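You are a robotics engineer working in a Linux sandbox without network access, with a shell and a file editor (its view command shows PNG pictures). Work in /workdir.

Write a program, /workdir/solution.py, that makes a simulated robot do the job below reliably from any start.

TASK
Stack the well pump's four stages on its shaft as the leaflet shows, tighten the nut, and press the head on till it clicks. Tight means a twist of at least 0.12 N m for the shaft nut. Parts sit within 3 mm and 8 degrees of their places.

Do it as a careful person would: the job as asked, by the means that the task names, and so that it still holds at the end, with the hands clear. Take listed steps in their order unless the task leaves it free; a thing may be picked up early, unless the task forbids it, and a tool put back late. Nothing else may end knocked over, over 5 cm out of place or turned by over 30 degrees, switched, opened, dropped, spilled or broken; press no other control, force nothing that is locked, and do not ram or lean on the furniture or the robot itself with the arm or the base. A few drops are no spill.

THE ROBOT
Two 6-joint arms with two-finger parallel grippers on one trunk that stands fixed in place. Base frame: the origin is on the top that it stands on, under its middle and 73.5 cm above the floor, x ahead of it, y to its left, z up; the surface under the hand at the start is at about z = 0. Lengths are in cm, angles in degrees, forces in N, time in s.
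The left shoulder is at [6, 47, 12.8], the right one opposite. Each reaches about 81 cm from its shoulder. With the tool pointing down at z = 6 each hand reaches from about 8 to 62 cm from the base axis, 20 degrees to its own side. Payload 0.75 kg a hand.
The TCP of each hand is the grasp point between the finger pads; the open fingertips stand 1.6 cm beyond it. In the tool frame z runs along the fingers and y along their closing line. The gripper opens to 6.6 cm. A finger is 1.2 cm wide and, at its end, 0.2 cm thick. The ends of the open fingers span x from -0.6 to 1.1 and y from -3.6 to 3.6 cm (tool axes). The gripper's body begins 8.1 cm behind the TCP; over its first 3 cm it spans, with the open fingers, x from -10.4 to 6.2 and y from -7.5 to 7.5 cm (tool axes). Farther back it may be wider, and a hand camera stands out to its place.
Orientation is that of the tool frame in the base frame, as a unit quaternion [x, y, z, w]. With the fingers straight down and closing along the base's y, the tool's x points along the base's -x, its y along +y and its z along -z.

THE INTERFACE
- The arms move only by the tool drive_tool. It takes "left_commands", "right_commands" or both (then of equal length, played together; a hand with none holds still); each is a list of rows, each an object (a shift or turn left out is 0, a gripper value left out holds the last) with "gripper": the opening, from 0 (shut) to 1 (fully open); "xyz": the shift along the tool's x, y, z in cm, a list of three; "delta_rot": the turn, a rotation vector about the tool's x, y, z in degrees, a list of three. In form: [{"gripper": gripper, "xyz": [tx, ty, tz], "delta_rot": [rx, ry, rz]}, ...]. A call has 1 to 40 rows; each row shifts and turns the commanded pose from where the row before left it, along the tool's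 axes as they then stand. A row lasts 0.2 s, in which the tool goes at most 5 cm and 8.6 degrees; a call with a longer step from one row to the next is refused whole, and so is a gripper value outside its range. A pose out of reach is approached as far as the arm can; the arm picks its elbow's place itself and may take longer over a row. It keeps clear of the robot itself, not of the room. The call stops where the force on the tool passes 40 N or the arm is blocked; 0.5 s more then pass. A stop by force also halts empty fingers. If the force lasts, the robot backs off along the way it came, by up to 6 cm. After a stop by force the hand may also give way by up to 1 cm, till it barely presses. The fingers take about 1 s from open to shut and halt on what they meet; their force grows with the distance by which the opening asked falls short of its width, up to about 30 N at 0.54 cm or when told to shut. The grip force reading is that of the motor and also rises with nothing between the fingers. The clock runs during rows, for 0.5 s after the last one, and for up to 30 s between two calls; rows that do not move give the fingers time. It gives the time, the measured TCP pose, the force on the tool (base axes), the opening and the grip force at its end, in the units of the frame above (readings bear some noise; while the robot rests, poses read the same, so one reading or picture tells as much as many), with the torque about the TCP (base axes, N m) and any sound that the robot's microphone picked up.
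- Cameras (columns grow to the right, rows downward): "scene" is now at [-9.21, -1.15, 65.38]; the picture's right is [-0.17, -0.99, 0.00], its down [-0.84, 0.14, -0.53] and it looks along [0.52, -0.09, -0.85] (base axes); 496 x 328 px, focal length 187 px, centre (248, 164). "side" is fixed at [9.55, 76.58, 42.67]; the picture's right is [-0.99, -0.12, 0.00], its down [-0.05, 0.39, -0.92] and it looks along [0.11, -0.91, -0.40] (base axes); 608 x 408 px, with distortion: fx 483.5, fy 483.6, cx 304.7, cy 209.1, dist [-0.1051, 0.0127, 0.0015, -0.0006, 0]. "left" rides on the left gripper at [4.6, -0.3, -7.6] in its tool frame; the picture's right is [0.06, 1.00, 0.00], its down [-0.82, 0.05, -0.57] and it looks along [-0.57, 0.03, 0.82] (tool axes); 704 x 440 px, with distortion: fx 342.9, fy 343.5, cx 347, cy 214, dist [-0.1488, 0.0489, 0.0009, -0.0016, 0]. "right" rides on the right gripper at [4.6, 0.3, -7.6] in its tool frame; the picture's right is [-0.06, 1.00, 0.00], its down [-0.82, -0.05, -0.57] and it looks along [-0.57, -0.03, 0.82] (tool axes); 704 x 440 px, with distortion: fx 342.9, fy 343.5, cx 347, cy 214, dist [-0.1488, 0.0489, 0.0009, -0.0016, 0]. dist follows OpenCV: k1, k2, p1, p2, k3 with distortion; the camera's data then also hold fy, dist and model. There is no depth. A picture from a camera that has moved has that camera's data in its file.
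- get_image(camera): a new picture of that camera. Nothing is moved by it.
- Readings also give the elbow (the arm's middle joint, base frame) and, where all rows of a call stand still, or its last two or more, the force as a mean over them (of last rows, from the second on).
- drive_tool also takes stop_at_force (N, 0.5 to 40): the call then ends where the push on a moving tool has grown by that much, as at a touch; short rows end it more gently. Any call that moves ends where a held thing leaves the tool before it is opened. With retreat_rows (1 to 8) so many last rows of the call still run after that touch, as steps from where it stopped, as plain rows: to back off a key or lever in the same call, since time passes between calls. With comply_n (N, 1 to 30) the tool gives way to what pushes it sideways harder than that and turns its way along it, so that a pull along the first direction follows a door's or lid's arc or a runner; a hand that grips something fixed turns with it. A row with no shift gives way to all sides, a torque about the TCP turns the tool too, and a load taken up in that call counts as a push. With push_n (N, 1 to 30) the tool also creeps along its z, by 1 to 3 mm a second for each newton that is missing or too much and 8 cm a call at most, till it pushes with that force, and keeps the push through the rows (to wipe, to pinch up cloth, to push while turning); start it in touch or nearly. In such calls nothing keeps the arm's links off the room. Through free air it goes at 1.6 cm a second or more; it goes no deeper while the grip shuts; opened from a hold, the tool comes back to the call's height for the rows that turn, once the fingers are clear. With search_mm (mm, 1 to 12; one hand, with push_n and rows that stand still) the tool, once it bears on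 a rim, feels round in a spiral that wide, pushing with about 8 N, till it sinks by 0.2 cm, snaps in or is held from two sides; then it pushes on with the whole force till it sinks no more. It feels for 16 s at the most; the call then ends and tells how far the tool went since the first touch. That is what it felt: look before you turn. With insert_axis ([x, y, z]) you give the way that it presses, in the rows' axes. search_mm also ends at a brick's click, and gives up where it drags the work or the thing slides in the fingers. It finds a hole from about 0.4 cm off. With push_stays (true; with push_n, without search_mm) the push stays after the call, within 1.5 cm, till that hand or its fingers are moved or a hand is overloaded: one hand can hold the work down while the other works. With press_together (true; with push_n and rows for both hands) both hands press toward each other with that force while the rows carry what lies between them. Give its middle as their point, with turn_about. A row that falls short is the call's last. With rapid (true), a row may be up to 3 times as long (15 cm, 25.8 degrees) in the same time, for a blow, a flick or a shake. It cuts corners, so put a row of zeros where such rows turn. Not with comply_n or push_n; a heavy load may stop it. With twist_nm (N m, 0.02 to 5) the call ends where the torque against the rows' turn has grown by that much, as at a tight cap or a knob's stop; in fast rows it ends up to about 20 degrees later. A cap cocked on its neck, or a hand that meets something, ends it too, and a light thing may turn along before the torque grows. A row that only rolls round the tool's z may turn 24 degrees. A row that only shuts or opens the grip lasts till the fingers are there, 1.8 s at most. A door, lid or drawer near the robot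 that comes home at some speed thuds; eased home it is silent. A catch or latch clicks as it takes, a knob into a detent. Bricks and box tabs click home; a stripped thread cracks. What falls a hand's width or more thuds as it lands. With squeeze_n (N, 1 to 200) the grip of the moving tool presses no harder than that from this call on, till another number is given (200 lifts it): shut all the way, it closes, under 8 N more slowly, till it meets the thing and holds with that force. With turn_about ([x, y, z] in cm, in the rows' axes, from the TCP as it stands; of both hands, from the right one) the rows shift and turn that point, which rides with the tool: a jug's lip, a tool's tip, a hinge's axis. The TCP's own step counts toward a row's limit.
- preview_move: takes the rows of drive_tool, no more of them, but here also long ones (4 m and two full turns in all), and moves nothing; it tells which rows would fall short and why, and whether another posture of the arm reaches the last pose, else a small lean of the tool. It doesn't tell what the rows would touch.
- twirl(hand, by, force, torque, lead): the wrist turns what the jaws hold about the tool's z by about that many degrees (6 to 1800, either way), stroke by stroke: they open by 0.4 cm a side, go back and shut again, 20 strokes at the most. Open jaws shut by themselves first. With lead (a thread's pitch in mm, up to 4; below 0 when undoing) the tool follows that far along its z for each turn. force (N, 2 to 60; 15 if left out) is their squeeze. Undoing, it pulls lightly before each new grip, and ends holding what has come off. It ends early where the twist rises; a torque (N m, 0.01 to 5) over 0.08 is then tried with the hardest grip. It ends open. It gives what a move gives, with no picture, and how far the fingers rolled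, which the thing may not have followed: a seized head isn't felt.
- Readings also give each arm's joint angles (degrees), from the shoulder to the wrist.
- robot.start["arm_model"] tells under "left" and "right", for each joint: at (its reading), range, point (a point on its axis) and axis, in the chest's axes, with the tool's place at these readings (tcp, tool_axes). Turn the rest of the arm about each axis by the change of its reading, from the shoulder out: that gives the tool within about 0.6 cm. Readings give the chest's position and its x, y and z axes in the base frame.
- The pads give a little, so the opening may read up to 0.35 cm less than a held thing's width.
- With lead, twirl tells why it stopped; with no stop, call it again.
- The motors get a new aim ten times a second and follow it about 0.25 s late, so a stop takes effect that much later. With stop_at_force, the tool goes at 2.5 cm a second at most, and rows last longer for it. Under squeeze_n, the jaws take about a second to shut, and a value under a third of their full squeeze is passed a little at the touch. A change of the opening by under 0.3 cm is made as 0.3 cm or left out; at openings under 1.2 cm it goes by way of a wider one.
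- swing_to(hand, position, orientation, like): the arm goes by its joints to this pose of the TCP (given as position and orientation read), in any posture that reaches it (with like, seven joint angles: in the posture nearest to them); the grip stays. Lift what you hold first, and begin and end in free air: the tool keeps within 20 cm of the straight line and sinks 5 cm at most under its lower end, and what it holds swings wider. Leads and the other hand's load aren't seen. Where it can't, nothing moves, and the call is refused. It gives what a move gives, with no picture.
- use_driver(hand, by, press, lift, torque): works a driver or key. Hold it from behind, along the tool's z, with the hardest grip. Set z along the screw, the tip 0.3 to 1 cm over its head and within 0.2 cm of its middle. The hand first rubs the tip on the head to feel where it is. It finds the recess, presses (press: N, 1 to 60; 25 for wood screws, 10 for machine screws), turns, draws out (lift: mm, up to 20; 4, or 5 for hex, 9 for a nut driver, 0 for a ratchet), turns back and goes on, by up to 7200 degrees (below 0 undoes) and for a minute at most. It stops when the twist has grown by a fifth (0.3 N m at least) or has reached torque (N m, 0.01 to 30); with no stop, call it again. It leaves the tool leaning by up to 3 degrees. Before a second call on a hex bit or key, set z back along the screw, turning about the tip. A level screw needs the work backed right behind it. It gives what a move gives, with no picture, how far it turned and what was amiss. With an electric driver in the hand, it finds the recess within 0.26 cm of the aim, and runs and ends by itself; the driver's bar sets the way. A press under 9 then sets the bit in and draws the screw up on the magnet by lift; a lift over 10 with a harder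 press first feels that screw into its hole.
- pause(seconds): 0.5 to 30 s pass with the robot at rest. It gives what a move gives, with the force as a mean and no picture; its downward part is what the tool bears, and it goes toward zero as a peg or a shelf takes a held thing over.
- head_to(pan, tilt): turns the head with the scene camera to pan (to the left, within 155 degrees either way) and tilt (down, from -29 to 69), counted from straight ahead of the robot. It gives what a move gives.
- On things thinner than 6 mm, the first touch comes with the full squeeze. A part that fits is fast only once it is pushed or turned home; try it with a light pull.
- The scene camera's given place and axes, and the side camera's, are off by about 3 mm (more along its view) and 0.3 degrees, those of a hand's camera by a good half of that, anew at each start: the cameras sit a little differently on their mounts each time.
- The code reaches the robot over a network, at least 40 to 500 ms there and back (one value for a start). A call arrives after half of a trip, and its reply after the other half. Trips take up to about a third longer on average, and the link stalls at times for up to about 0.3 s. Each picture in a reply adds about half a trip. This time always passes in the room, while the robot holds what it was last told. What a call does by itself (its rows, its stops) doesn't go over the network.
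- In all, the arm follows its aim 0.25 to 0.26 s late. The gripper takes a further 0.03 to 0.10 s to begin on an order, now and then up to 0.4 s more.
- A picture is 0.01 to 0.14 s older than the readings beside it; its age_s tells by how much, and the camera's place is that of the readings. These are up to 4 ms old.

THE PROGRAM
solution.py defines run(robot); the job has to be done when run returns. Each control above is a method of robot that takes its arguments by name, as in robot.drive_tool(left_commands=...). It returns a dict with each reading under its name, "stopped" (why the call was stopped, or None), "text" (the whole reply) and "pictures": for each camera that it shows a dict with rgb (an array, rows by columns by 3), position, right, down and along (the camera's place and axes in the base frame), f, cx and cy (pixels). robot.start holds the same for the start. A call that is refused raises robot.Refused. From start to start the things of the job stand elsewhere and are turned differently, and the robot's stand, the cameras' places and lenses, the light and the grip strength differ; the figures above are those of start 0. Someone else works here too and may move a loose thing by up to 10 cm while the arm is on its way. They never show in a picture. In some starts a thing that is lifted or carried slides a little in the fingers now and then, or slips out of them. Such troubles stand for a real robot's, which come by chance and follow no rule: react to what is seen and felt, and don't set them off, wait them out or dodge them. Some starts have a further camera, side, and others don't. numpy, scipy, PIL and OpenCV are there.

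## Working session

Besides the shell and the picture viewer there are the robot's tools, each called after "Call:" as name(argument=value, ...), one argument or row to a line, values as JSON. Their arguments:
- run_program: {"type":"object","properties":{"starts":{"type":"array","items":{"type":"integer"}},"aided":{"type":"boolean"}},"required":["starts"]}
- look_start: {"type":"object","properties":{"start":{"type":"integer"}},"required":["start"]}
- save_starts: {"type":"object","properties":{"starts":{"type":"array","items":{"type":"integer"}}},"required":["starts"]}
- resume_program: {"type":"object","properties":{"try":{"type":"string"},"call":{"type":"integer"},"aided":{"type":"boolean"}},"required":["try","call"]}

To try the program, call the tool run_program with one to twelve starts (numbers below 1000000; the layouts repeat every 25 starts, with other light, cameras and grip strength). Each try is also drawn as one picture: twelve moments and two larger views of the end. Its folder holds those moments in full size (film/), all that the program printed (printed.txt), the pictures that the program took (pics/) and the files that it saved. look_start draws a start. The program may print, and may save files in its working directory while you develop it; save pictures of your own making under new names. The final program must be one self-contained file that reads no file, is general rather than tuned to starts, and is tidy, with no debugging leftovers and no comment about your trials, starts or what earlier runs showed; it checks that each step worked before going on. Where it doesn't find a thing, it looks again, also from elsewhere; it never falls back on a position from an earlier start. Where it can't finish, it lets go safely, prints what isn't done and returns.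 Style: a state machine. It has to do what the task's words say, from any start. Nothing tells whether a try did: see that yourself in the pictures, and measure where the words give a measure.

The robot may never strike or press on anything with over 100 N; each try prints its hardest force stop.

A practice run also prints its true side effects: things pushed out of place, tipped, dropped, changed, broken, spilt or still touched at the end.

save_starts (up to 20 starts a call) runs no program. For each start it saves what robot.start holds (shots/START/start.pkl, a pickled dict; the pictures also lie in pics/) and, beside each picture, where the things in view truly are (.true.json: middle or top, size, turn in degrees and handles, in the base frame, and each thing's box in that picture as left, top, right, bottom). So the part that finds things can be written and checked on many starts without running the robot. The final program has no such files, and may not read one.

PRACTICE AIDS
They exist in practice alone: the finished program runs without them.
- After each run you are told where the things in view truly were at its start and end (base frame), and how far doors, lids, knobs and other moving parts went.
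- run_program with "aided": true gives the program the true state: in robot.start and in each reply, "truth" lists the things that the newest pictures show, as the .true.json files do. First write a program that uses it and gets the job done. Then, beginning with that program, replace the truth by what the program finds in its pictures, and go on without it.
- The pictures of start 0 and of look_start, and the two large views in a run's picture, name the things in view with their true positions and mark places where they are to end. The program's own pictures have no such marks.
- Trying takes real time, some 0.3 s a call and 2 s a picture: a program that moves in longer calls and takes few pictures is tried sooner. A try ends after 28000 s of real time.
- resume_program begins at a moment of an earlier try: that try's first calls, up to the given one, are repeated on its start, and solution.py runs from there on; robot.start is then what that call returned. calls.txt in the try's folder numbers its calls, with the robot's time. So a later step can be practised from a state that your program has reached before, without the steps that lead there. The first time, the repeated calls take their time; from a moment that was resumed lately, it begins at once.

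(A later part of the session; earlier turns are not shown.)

Call:
run_program(
  starts=[314,322,304,306,301,308,311,315,319,302],
)

```text
start 314: the program ran to its end; ended at 368 s after 154 calls; force stops 0; side effects: none; picture: runs/032_start314/film.png
truly, at the start (base frame, cm): stage impeller middle [25.2, -1.0, 2.4], turned -90.0 degrees; steel spacer middle [48.2, -22.3, 1.8], turned 106.0 degrees; stage diffuser middle [16.5, -12.0, 2.1], turned 50.0 degrees; stage impeller middle [25.2, 8.2, 2.4], turned -78.0 degrees; steel spacer middle [40.5, 4.3, 1.8], turned 102.0 degrees; stage diffuser middle [16.4, -34.6, 2.1], turned -156.0 degrees; stage impeller middle [34.4, -1.0, 2.4], turned -66.0 degrees; steel spacer middle [53.4, 2.9, 0.8], turned 90.0 degrees; stage diffuser middle [37.5, -26.5, 2.6], turned -178.0 degrees; stage impeller middle [34.4, 8.2, 2.4], turned -54.0 degrees; steel spacer middle [35.7, 20.6, 1.8], turned -42.0 degrees; stage diffuser middle [35.9, -38.2, 2.6], turned 150.0 degrees; bronze bush middle [16.5, 13.6, 0.9], turned -81.0 degrees; bearing spider middle [49.5, -30.4, 2.5], turned 101.0 degrees; shaft washer middle [32.2, 16.5, 2.1], turned -90.0 degrees; shaft nut middle [20.0, -27.8, 2.0], turned -10.0 degrees
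truly, at the end (base frame, cm): stage impeller middle [25.2, -1.0, 2.4], turned -90.0 degrees; steel spacer middle [48.2, -22.3, 1.8], turned 106.0 degrees; stage diffuser middle [16.5, -12.0, 2.1], turned 50.0 degrees; stage impeller middle [25.2, 8.2, 2.4], turned -78.0 degrees; steel spacer middle [40.5, 4.3, 1.8], turned 102.0 degrees; stage diffuser middle [16.4, -34.6, 2.1], turned -156.0 degrees; stage impeller middle [34.4, -1.0, 2.4], turned -66.0 degrees; steel spacer middle [53.4, 2.9, 0.8], turned 90.0 degrees; stage diffuser middle [37.5, -26.5, 2.6], turned -178.0 degrees; stage impeller middle [34.4, 8.2, 2.4], turned -54.0 degrees; steel spacer middle [35.7, 20.6, 1.8], turned -42.0 degrees; stage diffuser middle [35.9, -38.2, 2.6], turned 150.0 degrees; bronze bush middle [16.5, 13.6, 0.9], turned -81.0 degrees; bearing spider middle [49.5, -30.4, 2.5], turned 101.0 degrees; shaft washer middle [40.2, 18.7, 1.3], turned -130.0 degrees; shaft nut middle [20.0, -27.8, 2.0], turned -10.0 degrees
RES (-0.4, 0):0(-0.34) (-0.55, 0):0(-0.15) (-0.2, 0):0(0.25) (-0.4, 0.13):0(0.23) (-0.4, -0.13):0(0.22) (-0.4, 0.25):0(-0.09) (-0.4, -0.25):0(0.20) (-0.7, 0):1(-0.65) (0, 0):1(-1.19)
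END done 14 real 531 ['14was/inspect: it is not where it was', '14was/choose: it cannot be reached', '14was/inspect: it is not where it was', '14was/inspect: this arm cannot take it', '14was/choose: it cannot be reached', '14was/inspect: this arm cannot take it', '14was/choose: it cannot be reached', '14was/pick: the fingers missed it', '14was/choose: it cannot be reached', '14was/choose: it cannot be reached']

start 322: the program ran to its end; ended at 307 s after 153 calls; force stops 0; side effects: none; picture: runs/032_start322/film.png
truly, at the start (base frame, cm): stage impeller middle [25.2, -1.0, 2.4], turned -90.0 degrees; steel spacer middle [50.9, -10.5, 1.8], turned 96.0 degrees; stage diffuser middle [15.9, -36.4, 2.0], turned 165.0 degrees; stage impeller middle [25.2, 8.2, 2.4], turned -78.0 degrees; steel spacer middle [50.4, -14.7, 1.8], turned -169.0 degrees; stage diffuser middle [25.2, -38.2, 2.6], turned -90.0 degrees; stage impeller middle [34.4, -1.0, 2.4], turned -66.0 degrees; steel spacer middle [51.0, -5.0, 1.8], turned -9.0 degrees; stage diffuser middle [36.2, -28.0, 2.6], turned -115.0 degrees; stage impeller middle [34.4, 8.2, 2.4], turned -54.0 degrees; steel spacer middle [34.3, 19.9, 1.8], turned -155.0 degrees; stage diffuser middle [49.1, -38.8, 2.6], turned 172.0 degrees; bronze bush middle [16.4, 19.1, 0.8], turned -133.0 degrees; bearing spider middle [44.7, -29.5, 2.5], turned -90.0 degrees; shaft washer middle [32.2, 16.5, 2.1], turned -90.0 degrees; shaft nut middle [24.6, -46.4, 2.0], turned -165.0 degrees
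truly, at the end (base frame, cm): stage impeller middle [25.2, -1.0, 2.4], turned -90.0 degrees; steel spacer middle [50.9, -10.5, 1.8], turned 96.0 degrees; stage diffuser middle [15.9, -36.4, 2.0], turned 165.0 degrees; stage impeller middle [25.2, 8.2, 2.4], turned -78.0 degrees; steel spacer middle [50.4, -14.7, 1.8], turned -169.0 degrees; stage diffuser middle [25.2, -38.2, 2.6], turned -90.0 degrees; stage impeller middle [34.4, -1.0, 2.4], turned -66.0 degrees; steel spacer middle [51.0, -5.0, 1.8], turned -9.0 degrees; stage diffuser middle [36.2, -28.0, 2.6], turned -115.0 degrees; stage impeller middle [34.4, 8.2, 2.4], turned -54.0 degrees; steel spacer middle [34.3, 19.9, 1.8], turned -155.0 degrees; stage diffuser middle [49.1, -38.8, 2.6], turned 172.0 degrees; bronze bush middle [16.4, 19.1, 0.8], turned -133.0 degrees; bearing spider middle [44.7, -29.5, 2.5], turned -90.0 degrees; shaft washer middle [35.3, -15.0, 16.7], turned -157.0 degrees; shaft nut middle [24.6, -46.4, 2.0], turned -165.0 degrees
RES (-0.4, 0):0(0.22) (-0.55, 0):0(-0.27) (-0.2, 0):0(-0.26) (-0.4, 0.13):0(0.18) (-0.4, -0.13):0(0.21) (-0.4, 0.25):0(0.02) (-0.4, -0.25):0(0.20) (-0.7, 0):1(-0.69) (0, 0):0(0.18)
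END done 14 real 457 ['14was/carry: the right arm was stopped: stopped in row 6 (right hand): the held thi']

start 304: the program ran to its end; ended at 294 s after 149 calls; force stops 0; side effects: none; picture: runs/032_start304/film.png
truly, at the start (base frame, cm): stage impeller middle [25.2, 14.0, 2.4], turned -90.0 degrees; steel spacer middle [50.1, 21.8, 1.8], turned 165.0 degrees; stage diffuser middle [19.3, 5.5, 2.6], turned -32.0 degrees; stage impeller middle [25.2, 23.2, 2.4], turned -78.0 degrees; steel spacer middle [46.7, -0.1, 1.8], turned 31.0 degrees; stage diffuser middle [29.4, -27.5, 2.6], turned -41.0 degrees; stage impeller middle [34.4, 14.0, 2.4], turned -66.0 degrees; steel spacer middle [43.9, 3.8, 1.8], turned -135.0 degrees; stage diffuser middle [36.5, -17.7, 2.6], turned 112.0 degrees; stage impeller middle [34.4, 23.2, 2.4], turned -54.0 degrees; steel spacer middle [39.3, 38.7, 1.8], turned -20.0 degrees; stage diffuser middle [43.3, -32.4, 2.6], turned 161.0 degrees; bronze bush middle [21.1, 38.9, 2.0], turned 127.0 degrees; bearing spider middle [45.6, -6.5, 2.5], turned -172.0 degrees; shaft washer middle [32.2, 31.5, 2.1], turned -90.0 degrees; shaft nut middle [26.7, -14.0, 2.0], turned 70.0 degrees
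truly, at the end (base frame, cm): stage impeller middle [25.2, 14.0, 2.4], turned -90.0 degrees; steel spacer middle [50.1, 21.8, 1.8], turned 165.0 degrees; stage diffuser middle [19.3, 5.5, 2.6], turned -32.0 degrees; stage impeller middle [25.2, 23.2, 2.4], turned -78.0 degrees; steel spacer middle [46.7, -0.1, 1.8], turned 31.0 degrees; stage diffuser middle [29.4, -27.5, 2.6], turned -41.0 degrees; stage impeller middle [34.4, 14.0, 2.4], turned -66.0 degrees; steel spacer middle [43.9, 3.8, 1.8], turned -135.0 degrees; stage diffuser middle [36.5, -17.7, 2.6], turned 112.0 degrees; stage impeller middle [34.4, 23.2, 2.4], turned -54.0 degrees; steel spacer middle [39.3, 38.7, 1.8], turned -20.0 degrees; stage diffuser middle [43.3, -32.4, 2.6], turned 161.0 degrees; bronze bush middle [21.1, 38.9, 2.0], turned 127.0 degrees; bearing spider middle [45.6, -6.5, 2.5], turned -172.0 degrees; shaft washer middle [35.2, 0.0, 16.7], turned -127.0 degrees; shaft nut middle [26.7, -14.0, 2.0], turned 70.0 degrees
RES (-0.4, 0):1(-0.39) (-0.55, 0):1(-0.46) (-0.2, 0):1(-0.76) (-0.4, 0.13):1(-0.41) (-0.4, -0.13):1(-0.60) (-0.4, 0.25):0(0.22) (-0.4, -0.25):0(0.18) (-0.7, 0):1(-0.68) (0, 0):0(0.26)
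END done 14 real 442 []

start 306: the program ran to its end; ended at 2619 s after 1242 calls; force stops 0; side effects: none; picture: runs/032_start306/film.png
truly, at the start (base frame, cm): stage impeller middle [25.2, 19.0, 2.4], turned -90.0 degrees; steel spacer middle [51.0, -1.0, 1.8], turned -87.0 degrees; stage diffuser middle [14.8, -4.9, 1.4], turned 124.0 degrees; stage impeller middle [25.2, 28.2, 2.4], turned -78.0 degrees; steel spacer middle [48.1, 12.3, 1.8], turned -126.0 degrees; stage diffuser middle [25.5, -32.9, 2.6], turned 53.0 degrees; stage impeller middle [34.4, 19.0, 2.4], turned -66.0 degrees; steel spacer middle [47.4, 22.7, 1.8], turned -65.0 degrees; stage diffuser middle [35.7, -32.5, 2.6], turned 117.0 degrees; stage impeller middle [34.4, 28.2, 2.4], turned -54.0 degrees; steel spacer middle [39.8, 43.1, 1.8], turned -153.0 degrees; stage diffuser middle [34.5, -10.1, 2.6], turned 15.0 degrees; bronze bush middle [19.5, 43.7, 2.0], turned 163.0 degrees; bearing spider middle [45.5, -4.0, 2.5], turned -93.0 degrees; shaft washer middle [32.2, 36.5, 2.1], turned -90.0 degrees; shaft nut middle [19.8, 3.5, 2.0], turned -175.0 degrees
truly, at the end (base frame, cm): stage impeller middle [25.2, 19.0, 2.4], turned -90.0 degrees; steel spacer middle [51.0, -1.0, 1.8], turned -87.0 degrees; stage diffuser middle [14.8, -4.9, 1.4], turned 124.0 degrees; stage impeller middle [25.2, 28.2, 2.4], turned -78.0 degrees; steel spacer middle [48.1, 12.3, 1.8], turned -126.0 degrees; stage diffuser middle [25.5, -32.9, 2.6], turned 53.0 degrees; stage impeller middle [34.4, 19.0, 2.4], turned -66.0 degrees; steel spacer middle [47.4, 22.7, 1.8], turned -65.0 degrees; stage diffuser middle [35.7, -32.5, 2.6], turned 117.0 degrees; stage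 impeller middle [34.4, 28.2, 2.4], turned -54.0 degrees; steel spacer middle [39.8, 43.1, 1.8], turned -153.0 degrees; stage diffuser middle [34.5, -10.1, 2.6], turned 15.0 degrees; bronze bush middle [19.5, 43.7, 2.0], turned 163.0 degrees; bearing spider middle [45.5, -4.0, 2.5], turned -93.0 degrees; shaft washer middle [21.9, 49.7, 0.8], turned 175.0 degrees; shaft nut middle [19.8, 3.5, 2.0], turned -175.0 degrees
RES (-0.4, 0):1(-0.63) (-0.55, 0):1(-0.54) (-0.2, 0):1(-0.44) (-0.4, 0.13):1(-0.55) (-0.4, -0.13):1(-0.47) (-0.4, 0.25):1(-0.80) (-0.4, -0.25):0(0.09) (-0.7, 0):1(-0.39) (0, 0):1(-0.65)
END done 14 real 3347 ['14was/survey: it was not found', '14was/survey: no clear way for the left arm', '14was/survey: it was not found', '14was/survey: it was not found', '14was/survey: it was not found', '14was/survey: it was not found', '14was/survey: it was not found', '14was/survey: it was not found', '14was/survey: it was not found', '14was/survey: it was not found']

start 301: the program ran to its end; ended at 597 s after 300 calls; force stops 3, the hardest at 42 N; side effects: none; picture: runs/032_start301/film.png
truly, at the start (base frame, cm): stage impeller middle [25.2, 4.0, 2.4], turned -90.0 degrees; steel spacer middle [47.9, 8.3, 1.8], turned 35.0 degrees; stage diffuser middle [19.8, -6.2, 2.6], turned -144.0 degrees; stage impeller middle [25.2, 13.2, 2.4], turned -78.0 degrees; steel spacer middle [47.0, -4.8, 1.8], turned -32.0 degrees; stage diffuser middle [21.2, -18.0, 2.6], turned -123.0 degrees; stage impeller middle [34.4, 4.0, 2.4], turned -66.0 degrees; steel spacer middle [52.6, -1.3, 0.6], turned 108.0 degrees; stage diffuser middle [40.9, -43.2, 2.6], turned -86.0 degrees; stage impeller middle [34.4, 13.2, 2.4], turned -54.0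 degrees; steel spacer middle [52.8, 17.1, 0.6], turned 108.0 degrees; stage diffuser middle [31.2, -48.1, 2.6], turned -94.0 degrees; bronze bush middle [15.0, 25.1, 0.8], turned 120.0 degrees; bearing spider middle [46.1, -11.8, 2.5], turned -120.0 degrees; shaft washer middle [32.2, 21.5, 2.1], turned -90.0 degrees; shaft nut middle [29.0, -20.9, 2.0], turned -43.0 degrees
truly, at the end (base frame, cm): stage impeller middle [25.2, 4.0, 2.4], turned -90.0 degrees; steel spacer middle [47.9, 8.3, 1.8], turned 35.0 degrees; stage diffuser middle [19.8, -6.2, 2.6], turned -144.0 degrees; stage impeller middle [25.2, 13.2, 2.4], turned -78.0 degrees; steel spacer middle [47.0, -4.8, 1.8], turned -32.0 degrees; stage diffuser middle [21.2, -18.0, 2.6], turned -123.0 degrees; stage impeller middle [34.4, 4.0, 2.4], turned -66.0 degrees; steel spacer middle [52.6, -1.3, 0.6], turned 108.0 degrees; stage diffuser middle [40.9, -43.2, 2.6], turned -86.0 degrees; stage impeller middle [34.4, 13.2, 2.4], turned -54.0 degrees; steel spacer middle [52.8, 17.1, 0.6], turned 108.0 degrees; stage diffuser middle [31.2, -48.1, 2.6], turned -94.0 degrees; bronze bush middle [15.0, 25.1, 0.8], turned 120.0 degrees; bearing spider middle [46.1, -11.8, 2.5], turned -120.0 degrees; shaft washer middle [28.5, 35.0, 0.1], turned -52.0 degrees; shaft nut middle [29.0, -20.9, 2.0], turned -43.0 degrees
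RES (-0.4, 0):0(-0.32) (-0.55, 0):0(-0.16) (-0.2, 0):0(-0.21) (-0.4, 0.13):0(0.16) (-0.4, -0.13):1(-0.77) (-0.4, 0.25):1(-0.57) (-0.4, -0.25):0(0.18) (-0.7, 0):1(-0.53) (0, 0):1(-0.41)
END done 14 real 844 ['14was/line_up: it is not in the fingers as it was', '14was/check: it is not on the shaft', '14was/inspect: it is not where it was', '14was/pick: the left arm was stopped: stopped in row 4 (left hand): the held thing', '14was/pick: the fingers missed it', '14was/pick: the fingers missed it', '14was/pick: the left arm was stopped: stopped in row 1 (left hand): the force on t', '14was/pick: the lef

start 308: the program ran to its end; ended at 288 s after 151 calls; force stops 0; side effects: none; picture: runs/032_start308/film.png
truly, at the start (base frame, cm): stage impeller middle [25.2, 14.0, 2.4], turned -90.0 degrees; steel spacer middle [48.5, 10.0, 1.8], turned -95.0 degrees; stage diffuser middle [25.0, 3.8, 2.6], turned 171.0 degrees; stage impeller middle [25.2, 23.2, 2.4], turned -78.0 degrees; steel spacer middle [44.0, -8.5, 1.8], turned 122.0 degrees; stage diffuser middle [19.4, -25.0, 2.6], turned 162.0 degrees; stage impeller middle [34.4, 14.0, 2.4], turned -66.0 degrees; steel spacer middle [46.0, 1.4, 1.8], turned -85.0 degrees; stage diffuser middle [36.7, -19.0, 2.6], turned -133.0 degrees; stage impeller middle [34.4, 23.2, 2.4], turned -54.0 degrees; stage diffuser middle [37.0, -28.8, 2.6], turned -101.0 degrees; bronze bush middle [15.4, 28.0, 0.8], turned 81.0 degrees; bearing spider middle [47.8, -18.9, 2.5], turned -140.0 degrees; shaft washer middle [32.2, 31.5, 2.1], turned -90.0 degrees; shaft nut middle [29.1, -19.8, 2.0], turned 112.0 degrees; discharge head middle [48.1, -32.3, 3.3], turned -79.0 degrees
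truly, at the end (base frame, cm): stage impeller middle [25.2, 14.0, 2.4], turned -90.0 degrees; steel spacer middle [48.5, 10.0, 1.8], turned -95.0 degrees; stage diffuser middle [25.0, 3.8, 2.6], turned 171.0 degrees; stage impeller middle [25.2, 23.2, 2.4], turned -78.0 degrees; steel spacer middle [44.0, -8.5, 1.8], turned 122.0 degrees; stage diffuser middle [19.4, -25.0, 2.6], turned 162.0 degrees; stage impeller middle [34.4, 14.0, 2.4], turned -66.0 degrees; steel spacer middle [46.0, 1.4, 1.8], turned -85.0 degrees; stage diffuser middle [36.7, -19.0, 2.6], turned -133.0 degrees; stage impeller middle [34.4, 23.2, 2.4], turned -54.0 degrees; stage diffuser middle [37.0, -28.8, 2.6], turned -101.0 degrees; bronze bush middle [15.4, 28.0, 0.8], turned 81.0 degrees; bearing spider middle [47.8, -18.9, 2.5], turned -140.0 degrees; shaft washer middle [35.2, 0.0, 16.7], turned -129.0 degrees; shaft nut middle [29.1, -19.8, 2.0], turned 112.0 degrees; discharge head middle [48.1, -32.3, 3.3], turned -79.0 degrees
RES (-0.4, 0):1(-0.55) (-0.55, 0):1(-0.42) (-0.2, 0):0(-0.09) (-0.4, 0.13):1(-0.39) (-0.4, -0.13):1(-0.74) (-0.4, 0.25):0(-0.07) (-0.4, -0.25):1(-0.39) (-0.7, 0):1(-0.41) (0, 0):1(-0.56)
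END done 14 real 449 []

start 311: the program ran to its end; ended at 279 s after 135 calls; force stops 0; side effects: none; picture: runs/032_start311/film.png
truly, at the start (base frame, cm): stage impeller middle [25.2, 14.0, 2.4], turned -90.0 degrees; steel spacer middle [48.4, 13.4, 1.8], turned 30.0 degrees; stage diffuser middle [16.8, -21.3, 2.1], turned 27.0 degrees; stage impeller middle [25.2, 23.2, 2.4], turned -78.0 degrees; steel spacer middle [46.7, 9.3, 1.8], turned -171.0 degrees; stage diffuser middle [15.8, -0.9, 2.0], turned -78.0 degrees; stage impeller middle [34.4, 14.0, 2.4], turned -66.0 degrees; steel spacer middle [48.8, 5.4, 1.8], turned -179.0 degrees; stage diffuser middle [37.5, -14.4, 2.6], turned 44.0 degrees; stage impeller middle [34.4, 23.2, 2.4], turned -54.0 degrees; steel spacer middle [50.3, 25.5, 1.8], turned -152.0 degrees; stage diffuser middle [34.4, -23.2, 2.6], turned -90.0 degrees; bronze bush middle [20.0, 31.9, 2.0], turned -55.0 degrees; bearing spider middle [46.9, -5.4, 2.5], turned 165.0 degrees; shaft washer middle [32.2, 31.5, 2.1], turned -90.0 degrees; shaft nut middle [26.2, -38.1, 2.0], turned -62.0 degrees
truly, at the end (base frame, cm): stage impeller middle [25.2, 14.0, 2.4], turned -90.0 degrees; steel spacer middle [48.4, 13.4, 1.8], turned 30.0 degrees; stage diffuser middle [16.8, -21.3, 2.1], turned 27.0 degrees; stage impeller middle [25.2, 23.2, 2.4], turned -78.0 degrees; steel spacer middle [46.7, 9.3, 1.8], turned -171.0 degrees; stage diffuser middle [15.8, -0.9, 2.0], turned -78.0 degrees; stage impeller middle [34.4, 14.0, 2.4], turned -66.0 degrees; steel spacer middle [48.8, 5.4, 1.8], turned -179.0 degrees; stage diffuser middle [37.5, -14.4, 2.6], turned 44.0 degrees; stage impeller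 middle [34.4, 23.2, 2.4], turned -54.0 degrees; steel spacer middle [50.3, 25.5, 1.8], turned -152.0 degrees; stage diffuser middle [34.4, -23.2, 2.6], turned -90.0 degrees; bronze bush middle [20.0, 31.9, 2.0], turned -55.0 degrees; bearing spider middle [46.9, -5.4, 2.5], turned 165.0 degrees; shaft washer middle [35.2, 0.0, 16.8], turned -128.0 degrees; shaft nut middle [26.2, -38.1, 2.0], turned -62.0 degrees
RES (-0.4, 0):0(-0.26) (-0.55, 0):1(-0.54) (-0.2, 0):1(-0.45) (-0.4, 0.13):1(-0.41) (-0.4, -0.13):0(-0.28) (-0.4, 0.25):0(0.22) (-0.4, -0.25):1(-0.50) (-0.7, 0):1(-0.39) (0, 0):1(-0.73)
END done 14 real 413 []

start 315: the program ran to its end; ended at 304 s after 158 calls; force stops 0; side effects: none; picture: runs/032_start315/film.png
truly, at the start (base frame, cm): stage impeller middle [25.2, 14.0, 2.4], turned -90.0 degrees; steel spacer middle [50.5, -10.6, 1.8], turned -95.0 degrees; stage diffuser middle [16.4, -5.7, 2.1], turned 60.0 degrees; stage impeller middle [25.2, 23.2, 2.4], turned -78.0 degrees; steel spacer middle [49.4, 21.1, 1.8], turned 57.0 degrees; stage diffuser middle [24.9, 6.5, 2.6], turned -92.0 degrees; stage impeller middle [34.4, 14.0, 2.4], turned -66.0 degrees; steel spacer middle [41.4, 21.0, 1.8], turned 154.0 degrees; stage diffuser middle [40.1, -36.9, 2.6], turned -140.0 degrees; stage impeller middle [34.4, 23.2, 2.4], turned -54.0 degrees; steel spacer middle [40.6, 31.4, 1.8], turned 65.0 degrees; stage diffuser middle [36.0, -13.3, 2.6], turned 177.0 degrees; bronze bush middle [16.1, 34.1, 0.8], turned -27.0 degrees; bearing spider middle [46.7, -2.3, 2.5], turned -95.0 degrees; shaft washer middle [32.2, 31.5, 2.1], turned -90.0 degrees; shaft nut middle [25.8, -33.2, 2.0], turned 17.0 degrees
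truly, at the end (base frame, cm): stage impeller middle [25.2, 14.0, 2.4], turned -90.0 degrees; steel spacer middle [50.5, -10.6, 1.8], turned -95.0 degrees; stage diffuser middle [16.4, -5.7, 2.1], turned 60.0 degrees; stage impeller middle [25.2, 23.2, 2.4], turned -78.0 degrees; steel spacer middle [49.4, 21.1, 1.8], turned 57.0 degrees; stage diffuser middle [24.9, 6.5, 2.6], turned -92.0 degrees; stage impeller middle [34.4, 14.0, 2.4], turned -66.0 degrees; steel spacer middle [41.4, 21.0, 1.8], turned 154.0 degrees; stage diffuser middle [40.1, -36.9, 2.6], turned -140.0 degrees; stage impeller middle [34.4, 23.2, 2.4], turned -54.0 degrees; steel spacer middle [40.6, 31.4, 1.8], turned 65.0 degrees; stage diffuser middle [36.0, -13.3, 2.6], turned 177.0 degrees; bronze bush middle [16.1, 34.1, 0.8], turned -27.0 degrees; bearing spider middle [46.7, -2.3, 2.5], turned -95.0 degrees; shaft washer middle [35.2, 0.0, 16.7], turned 141.0 degrees; shaft nut middle [25.8, -33.2, 2.0], turned 17.0 degrees
RES (-0.4, 0):1(-0.36) (-0.55, 0):1(-0.52) (-0.2, 0):1(-0.62) (-0.4, 0.13):1(-0.54) (-0.4, -0.13):1(-0.37) (-0.4, 0.25):0(0.08) (-0.4, -0.25):1(-0.46) (-0.7, 0):1(-0.48) (0, 0):1(-0.66)
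END done 14 real 425 ['14was/pick: the fingers missed it', '14was/pick: the fingers missed it']

start 319: the program ran to its end; ended at 2825 s after 1289 calls; force stops 0; side effects: none; picture: runs/032_start319/film.png
truly, at the start (base frame, cm): stage impeller middle [25.2, 19.0, 2.4], turned -90.0 degrees; steel spacer middle [49.0, -2.3, 1.8], turned 42.0 degrees; stage diffuser middle [16.9, 10.6, 2.1], turned 139.0 degrees; stage impeller middle [25.2, 28.2, 2.4], turned -78.0 degrees; steel spacer middle [45.2, 15.4, 1.8], turned -119.0 degrees; stage diffuser middle [22.1, -8.4, 2.6], turned 121.0 degrees; stage impeller middle [34.4, 19.0, 2.4], turned -66.0 degrees; steel spacer middle [50.9, 2.9, 1.8], turned 35.0 degrees; stage diffuser middle [36.1, -7.5, 2.6], turned 8.0 degrees; stage impeller middle [34.4, 28.2, 2.4], turned -54.0 degrees; steel spacer middle [38.8, 34.5, 1.8], turned 35.0 degrees; stage diffuser middle [35.3, -22.3, 2.6], turned -54.0 degrees; bronze bush middle [15.7, 30.0, 0.8], turned -175.0 degrees; bearing spider middle [44.7, -9.5, 2.5], turned -90.0 degrees; shaft washer middle [32.2, 36.5, 2.1], turned -90.0 degrees; shaft nut middle [22.7, 0.8, 2.0], turned 74.0 degrees
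truly, at the end (base frame, cm): stage impeller middle [25.2, 19.0, 2.4], turned -90.0 degrees; steel spacer middle [49.0, -2.3, 1.8], turned 42.0 degrees; stage diffuser middle [16.9, 10.6, 2.1], turned 139.0 degrees; stage impeller middle [25.2, 28.2, 2.4], turned -78.0 degrees; steel spacer middle [45.2, 15.4, 1.8], turned -119.0 degrees; stage diffuser middle [22.1, -8.4, 2.6], turned 121.0 degrees; stage impeller middle [34.4, 19.0, 2.4], turned -66.0 degrees; steel spacer middle [50.9, 2.9, 1.8], turned 35.0 degrees; stage diffuser middle [36.1, -7.5, 2.6], turned 8.0 degrees; stage impeller middle [34.4, 28.2, 2.4], turned -54.0 degrees; steel spacer middle [38.8, 34.5, 1.8], turned 35.0 degrees; stage diffuser middle [35.3, -22.3, 2.6], turned -54.0 degrees; bronze bush middle [15.7, 30.0, 0.8], turned -175.0 degrees; bearing spider middle [44.7, -9.5, 2.5], turned -90.0 degrees; shaft washer middle [45.0, 49.5, 0.7], turned -56.0 degrees; shaft nut middle [22.7, 0.8, 2.0], turned 74.0 degrees
RES (-0.4, 0):1(-0.67) (-0.55, 0):1(-0.61) (-0.2, 0):1(-0.57) (-0.4, 0.13):1(-0.64) (-0.4, -0.13):1(-0.74) (-0.4, 0.25):0(0.13) (-0.4, -0.25):1(-0.71) (-0.7, 0):1(-0.48) (0, 0):1(-0.71)
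END done 14 real 3699 ['14was/survey: it was not found', '14was/survey: it was not found', '14was/survey: it was not found', '14was/survey: it was not found', '14was/survey: it was not found', '14was/survey: it was not found', '14was/survey: it was not found', '14was/survey: it was not found', '14was/survey: it was not found', '14was/survey: it was not found']

start 302: the program ran to its end; ended at 272 s after 148 calls; force stops 0; side effects: none; picture: runs/032_start302/film.png
truly, at the start (base frame, cm): stage impeller middle [25.2, 4.0, 2.4], turned -90.0 degrees; steel spacer middle [44.1, -7.8, 1.8], turned -15.0 degrees; stage diffuser middle [15.6, -30.4, 1.4], turned -164.0 degrees; stage impeller middle [25.2, 13.2, 2.4], turned -78.0 degrees; steel spacer middle [49.5, -6.5, 1.8], turned 88.0 degrees; stage diffuser middle [24.0, -14.8, 2.6], turned 126.0 degrees; stage impeller middle [34.4, 4.0, 2.4], turned -66.0 degrees; steel spacer middle [53.5, -3.3, 0.8], turned -93.0 degrees; stage diffuser middle [34.1, -29.0, 2.6], turned -127.0 degrees; stage impeller middle [34.4, 13.2, 2.4], turned -54.0 degrees; steel spacer middle [41.4, 18.9, 1.8], turned -109.0 degrees; stage diffuser middle [37.9, -43.1, 2.6], turned -57.0 degrees; bronze bush middle [20.3, 26.4, 2.0], turned 48.0 degrees; bearing spider middle [48.6, -17.4, 2.5], turned 49.0 degrees; shaft washer middle [32.2, 21.5, 2.1], turned -90.0 degrees; shaft nut middle [25.3, -27.2, 2.0], turned -115.0 degrees
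truly, at the end (base frame, cm): stage impeller middle [25.2, 4.0, 2.4], turned -90.0 degrees; steel spacer middle [44.1, -7.8, 1.8], turned -15.0 degrees; stage diffuser middle [15.6, -30.4, 1.4], turned -164.0 degrees; stage impeller middle [25.2, 13.2, 2.4], turned -78.0 degrees; steel spacer middle [49.5, -6.5, 1.8], turned 88.0 degrees; stage diffuser middle [24.0, -14.8, 2.6], turned 125.0 degrees; stage impeller middle [34.4, 4.0, 2.4], turned -66.0 degrees; steel spacer middle [53.5, -3.3, 0.8], turned -93.0 degrees; stage diffuser middle [34.1, -29.0, 2.6], turned -127.0 degrees; stage impeller middle [34.4, 13.2, 2.4], turned -54.0 degrees; steel spacer middle [41.4, 18.9, 1.8], turned -109.0 degrees; stage diffuser middle [37.9, -43.1, 2.6], turned -57.0 degrees; bronze bush middle [20.3, 26.4, 2.0], turned 48.0 degrees; bearing spider middle [48.6, -17.4, 2.5], turned 49.0 degrees; shaft washer middle [35.2, -10.1, 16.7], turned -83.0 degrees; shaft nut middle [25.3, -27.2, 2.0], turned -115.0 degrees
RES (-0.4, 0):0(-0.34) (-0.55, 0):1(-0.45) (-0.2, 0):1(-0.63) (-0.4, 0.13):1(-0.68) (-0.4, -0.13):1(-0.56) (-0.4, 0.25):1(-0.57) (-0.4, -0.25):0(0.11) (-0.7, 0):1(-0.63) (0, 0):0(0.20)
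END done 14 real 431 ['14was/pick: the fingers missed it']
```

```bash
cd /workdir; cut -c1-220 runs/032_start314/log.txt | head -150
```

```text
[0] t=0 real=0 clear_view 14
[4] t=10 real=9 seek_pump 14
[6] t=0 real=12 calibrate 14
   pump [ 35.31 -14.63   0.  ] [(6, array([ 0.6, -0.1,  0.1, -2.7, -0.3,  1.3]), array([-0.1,  0.7, -0.2])), (6, array([-0.7, -0.2,  0.2,  1.8, -0.4,  0.1]), array([ 0.2,  0.2, -0.2]))]
[31] t=0 real=83 survey 14
    imp(25.4,-0.6,2.4)0.88 imp(34.6,8.6,2.4)0.87 imp(25.3,8.6,2.4)0.87 imp(34.5,-0.6,2.4)0.83 dif(36.9,-24.2,2.6)0.36 spa(35.9,21.0,1.8)0.76 was(32.4,16.9,2.1)0.90 spa(40.6,4.8,1.8)0.66 spa(48.3,-21.9,1.8)0.54 spaL(53.5,
[43] t=0 real=127 choose 14
[43] t=0 real=128 inspect 14
    examine was(32.4,16.9,2.1)0.90 -> was(32.2,16.8,2.1)0.68 
   washer left mid [32.24 16.83  2.11] yaw -0 lean 0.2 sc 0.68 tooltilt 32
[45] t=0 real=139 pick 14
   open 1.6 force 30.3 pad in part [ 0.16 -0.04 -0.24]
[50] t=110 real=152 carry 14
[51] t=116 real=159 line_up 14
   washer left mid [ 35.36 -14.52  20.74] yaw -45 lean 11.1 sc 0.55 tooltilt 32 axis [ 0.05 -0.11  0.  ] pad [ 0.13 -0.04 -0.23]
[52] t=0 real=162 hang_washer 14
[52] t=0 real=162 experiment 14
    g [-0.09  0.38 18.85] 1.6
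    g [-0.13  0.15 17.86] 1.6
    g [-0.19  0.12 20.78] 1.6
   washer left mid [ 35.23 -14.82  20.94] yaw -45 lean 11.7 sc 0.66 tooltilt 31 axis [ 0.04 -0.08  0.  ] pad [-0.    0.   -0.21]
    g [-0.2   0.41 18.99] 1.6
    g [-0.05  0.04 18.05] 1.6
    g [ 0.01  0.03 20.87] 1.6
   washer left mid [ 35.25 -14.65  21.05] yaw -45 lean 11.3 sc 0.62 tooltilt 31 axis [ 0.06 -0.09  0.  ] pad [-0.03  0.01 -0.2 ]
    g [-0.11  0.   18.88] 1.6
    g [ 0.09 -0.07 18.45] 1.6
    g [ 0.01 -0.08 20.9 ] 1.6
   washer left mid [ 35.43 -14.63  20.94] yaw -45 lean 11.3 sc 0.63 tooltilt 31 axis [ 0.08 -0.1   0.  ] pad [-0.05  0.01 -0.18]
    g [-0.16  0.3  19.01] 1.6
    g [ 0.07 -0.07 18.43] 1.6
    g [ 0.04 -0.14 21.  ] 1.6
   washer left mid [ 35.35 -14.53  20.8 ] yaw -45 lean 10.7 sc 0.63 tooltilt 31 axis [ 0.07 -0.08  0.  ] pad [-0.06  0.01 -0.18]
    g [-0.22  0.25 19.09] 1.6
    g [-0.17 -0.18 18.42] 1.6
    g [-0.26 -0.15 21.12] 1.6
   washer left mid [ 35.25 -14.62  21.28] yaw -45 lean 11.2 sc 0.63 tooltilt 31 axis [ 0.05 -0.09  0.  ] pad [-0.07  0.02 -0.17]
    g [-0.05  0.43 19.09] 1.6
    g [ 0.01  0.09 18.11] 1.6
    g [-0.07  0.11 20.82] 1.6
   washer left mid [ 35.31 -14.63  20.92] yaw -45 lean 11.2 sc 0.64 tooltilt 31 axis [ 0.05 -0.09  0.  ] pad [-0.09  0.02 -0.16]
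    g [-0.41  0.25 18.85] 1.6
    g [-0.17 -0.23 18.4 ] 1.6
    g [-0.14 -0.2  21.05] 1.6
   washer left mid [ 35.28 -14.76  21.06] yaw -45 lean 11.8 sc 0.62 tooltilt 31 axis [ 0.07 -0.1   0.  ] pad [-0.12  0.03 -0.14]
    g [-0.26  0.53 18.99] 1.6
    g [-0.02 -0.05 17.55] 1.6
    g [ 0.   -0.07 20.93] 1.6
   washer left mid [ 35.4  -14.65  20.73] yaw -45 lean 11.1 sc 0.63 tooltilt 31 axis [ 0.05 -0.09  0.  ] pad [-0.13  0.03 -0.13]
    g [ 0.04 -0.03 19.22] 1.6
    g [-0.03  0.03 17.01] 1.6
    g [ 0.06 -0.05 20.6 ] 1.6
   washer left mid [ 35.3  -14.83  20.36] yaw -45 lean 11.1 sc 0.63 tooltilt 31 axis [ 0.07 -0.11  0.  ] pad [-0.15  0.03 -0.12]
[113] t=0 real=380 drop 14
RES (-0.4, 0):0(-0.34) (-0.55, 0):0(-0.15) (-0.2, 0):0(0.25) (-0.4, 0.13):0(0.23) (-0.4, -0.13):0(0.22) (-0.4, 0.25):0(-0.09) (-0.4, -0.25):0(0.20) (-0.7, 0):1(-0.65) (0, 0):1(-1.19)
RES drop at [45.2 23.3  1.2]
[117] t=261 real=396 survey 14
    imp(34.4,8.7,2.3)0.82 spa(35.8,21.1,1.8)0.87 was(44.4,23.8,1.3)0.83 looks 7
[119] t=0 real=402 choose 14
[119] t=0 real=402 inspect 14
    examine was(44.4,23.8,1.3)0.83 -> 
Step 15, washer: it is not where it was
   washer left mid [43.49 23.62  1.27] yaw -1 lean 0.0 sc -0.07 tooltilt 36
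[121] t=0 real=410 survey 14
    imp(34.4,8.7,2.3)0.82 spa(35.8,21.1,1.8)0.87 was(40.8,19.7,1.3)0.88 spa(40.5,4.7,1.8)0.63 looks 8
[123] t=0 real=417 choose 14
Step 15, washer: it cannot be reached
[123] t=0 real=418 survey 14
    imp(34.4,8.7,2.3)0.82 spa(35.9,21.0,1.8)0.87 was(40.9,19.7,1.3)0.88 spa(40.5,4.7,1.8)0.63 was(34.4,-1.5,1.9)0.75 busL(16.8,14.2,0.9)0.48 spaL(53.5,3.1,0.8)0.43 looks 9
[125] t=0 real=426 choose 14
[126] t=289 real=436 inspect 14
    examine was(34.4,-1.5,1.9)0.75 -> imp(34.6,-0.6,2.4)0.89 
Step 15, washer: it is not where it was
   washer right mid [34.26 -2.43  1.9 ] yaw 0 lean 0.1 sc 0.00 tooltilt 0
[128] t=0 real=443 survey 14
    imp(34.6,-0.6,2.4)0.89 imp(34.4,8.7,2.3)0.82 spa(35.9,21.0,1.8)0.87 was(40.9,19.7,1.3)0.88 spa(40.5,4.7,1.8)0.63 busL(16.8,14.2,0.9)0.48 spaL(53.5,3.1,0.8)0.43 looks 9
[128] t=0 real=443 choose 14
[129] t=300 real=449 inspect 14
    examine was(40.9,19.7,1.3)0.88 -> was(40.9,19.7,1.2)0.73 
Step 15, washer: this arm cannot take it
   washer left mid [40.88 19.71  1.23] yaw -0 lean 0.1 sc 0.73 tooltilt 36
[131] t=0 real=457 choose 14
Step 15, washer: it cannot be reached
[131] t=0 real=458 survey 14
    imp(34.6,-0.6,2.4)0.89 imp(34.4,8.7,2.3)0.82 spa(35.9,21.0,1.8)0.84 was(40.9,19.7,1.3)0.88 spa(40.5,4.7,1.8)0.63 busL(16.8,14.1,0.8)0.52 spaL(53.6,3.1,0.8)0.43 looks 10
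[133] t=0 real=466 choose 14
[133] t=0 real=467 inspect 14
    examine was(40.9,19.7,1.3)0.88 -> was(40.9,19.7,1.2)0.71 
Step 15, washer: this arm cannot take it
   washer left mid [40.9  19.72  1.23] yaw -1 lean 0.1 sc 0.71 tooltilt 36
[135] t=0 real=475 choose 14
Step 15, washer: it cannot be reached
[135] t=0 real=475 survey 14
    imp(34.6,-0.6,2.4)0.89 imp(34.4,8.7,2.3)0.82 spa(35.8,21.0,1.8)0.87 was(40.8,19.7,1.3)0.84 spa(40.5,4.7,1.8)0.63 busL(16.8,14.1,0.8)0.52 spaL(53.6,3.1,0.8)0.43 looks 11
[137] t=0 real=484 choose 14
[137] t=0 real=485 inspect 14
    examine was(40.8,19.7,1.3)0.84 -> was(40.9,19.7,1.3)0.77 
   washer left mid [40.89 19.73  1.26] yaw -0 lean 0.1 sc 0.77 tooltilt 36
[139] t=0 real=494 pick 14
    push [-0. -0. -2.] [ 5.72 34.59  1.53] lean 0.4 
Step 15, washer: the fingers missed it
   open 0.0 force 23.1 pad in part [-0.05 -0.2   0.  ]
[145] t=346 real=506 recover 14
[149] t=353 real=513 survey 14
    imp(34.6,-0.6,2.4)0.89 imp(34.4,8.7,2.3)0.82 spa(35.8,21.0,1.8)0.87 was(40.4,19.0,1.2)0.88 spa(40.5,4.7,1.8)0.63 busL(16.7,14.2,0.8)0.55 spaL(53.5,3.1,0.8)0.44 looks 12
[151] t=0 real=519 choose 14
Step 15, washer: it cannot be reached
[151] t=0 real=520 survey 14
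    imp(34.6,-0.6,2.4)0.89 imp(34.4,8.7,2.3)0.82 imp(25.3,8.7,2.3)0.82 spa(35.9,21.0,1.8)0.87 was(40.3,19.0,1.2)0.86 spa(40.5,4.7,1.8)0.63 busL(16.7,14.2,0.8)0.55 spaL(53.5,3.1,0.8)0.44 looks 13
[153] t=0 real=526 choose 14
Step 15, washer: it cannot be reached
[153] t=0 real=527 give_up 14
Not done: washer, nut, head.
END done 14 real 531 ['14was/inspect: it is not where it was', '14was/choose: it cannot be reached', '14was/inspect: it is not where it was', '14was/inspect: this arm cannot take it', '14was/choose: it cannot be reached'
```

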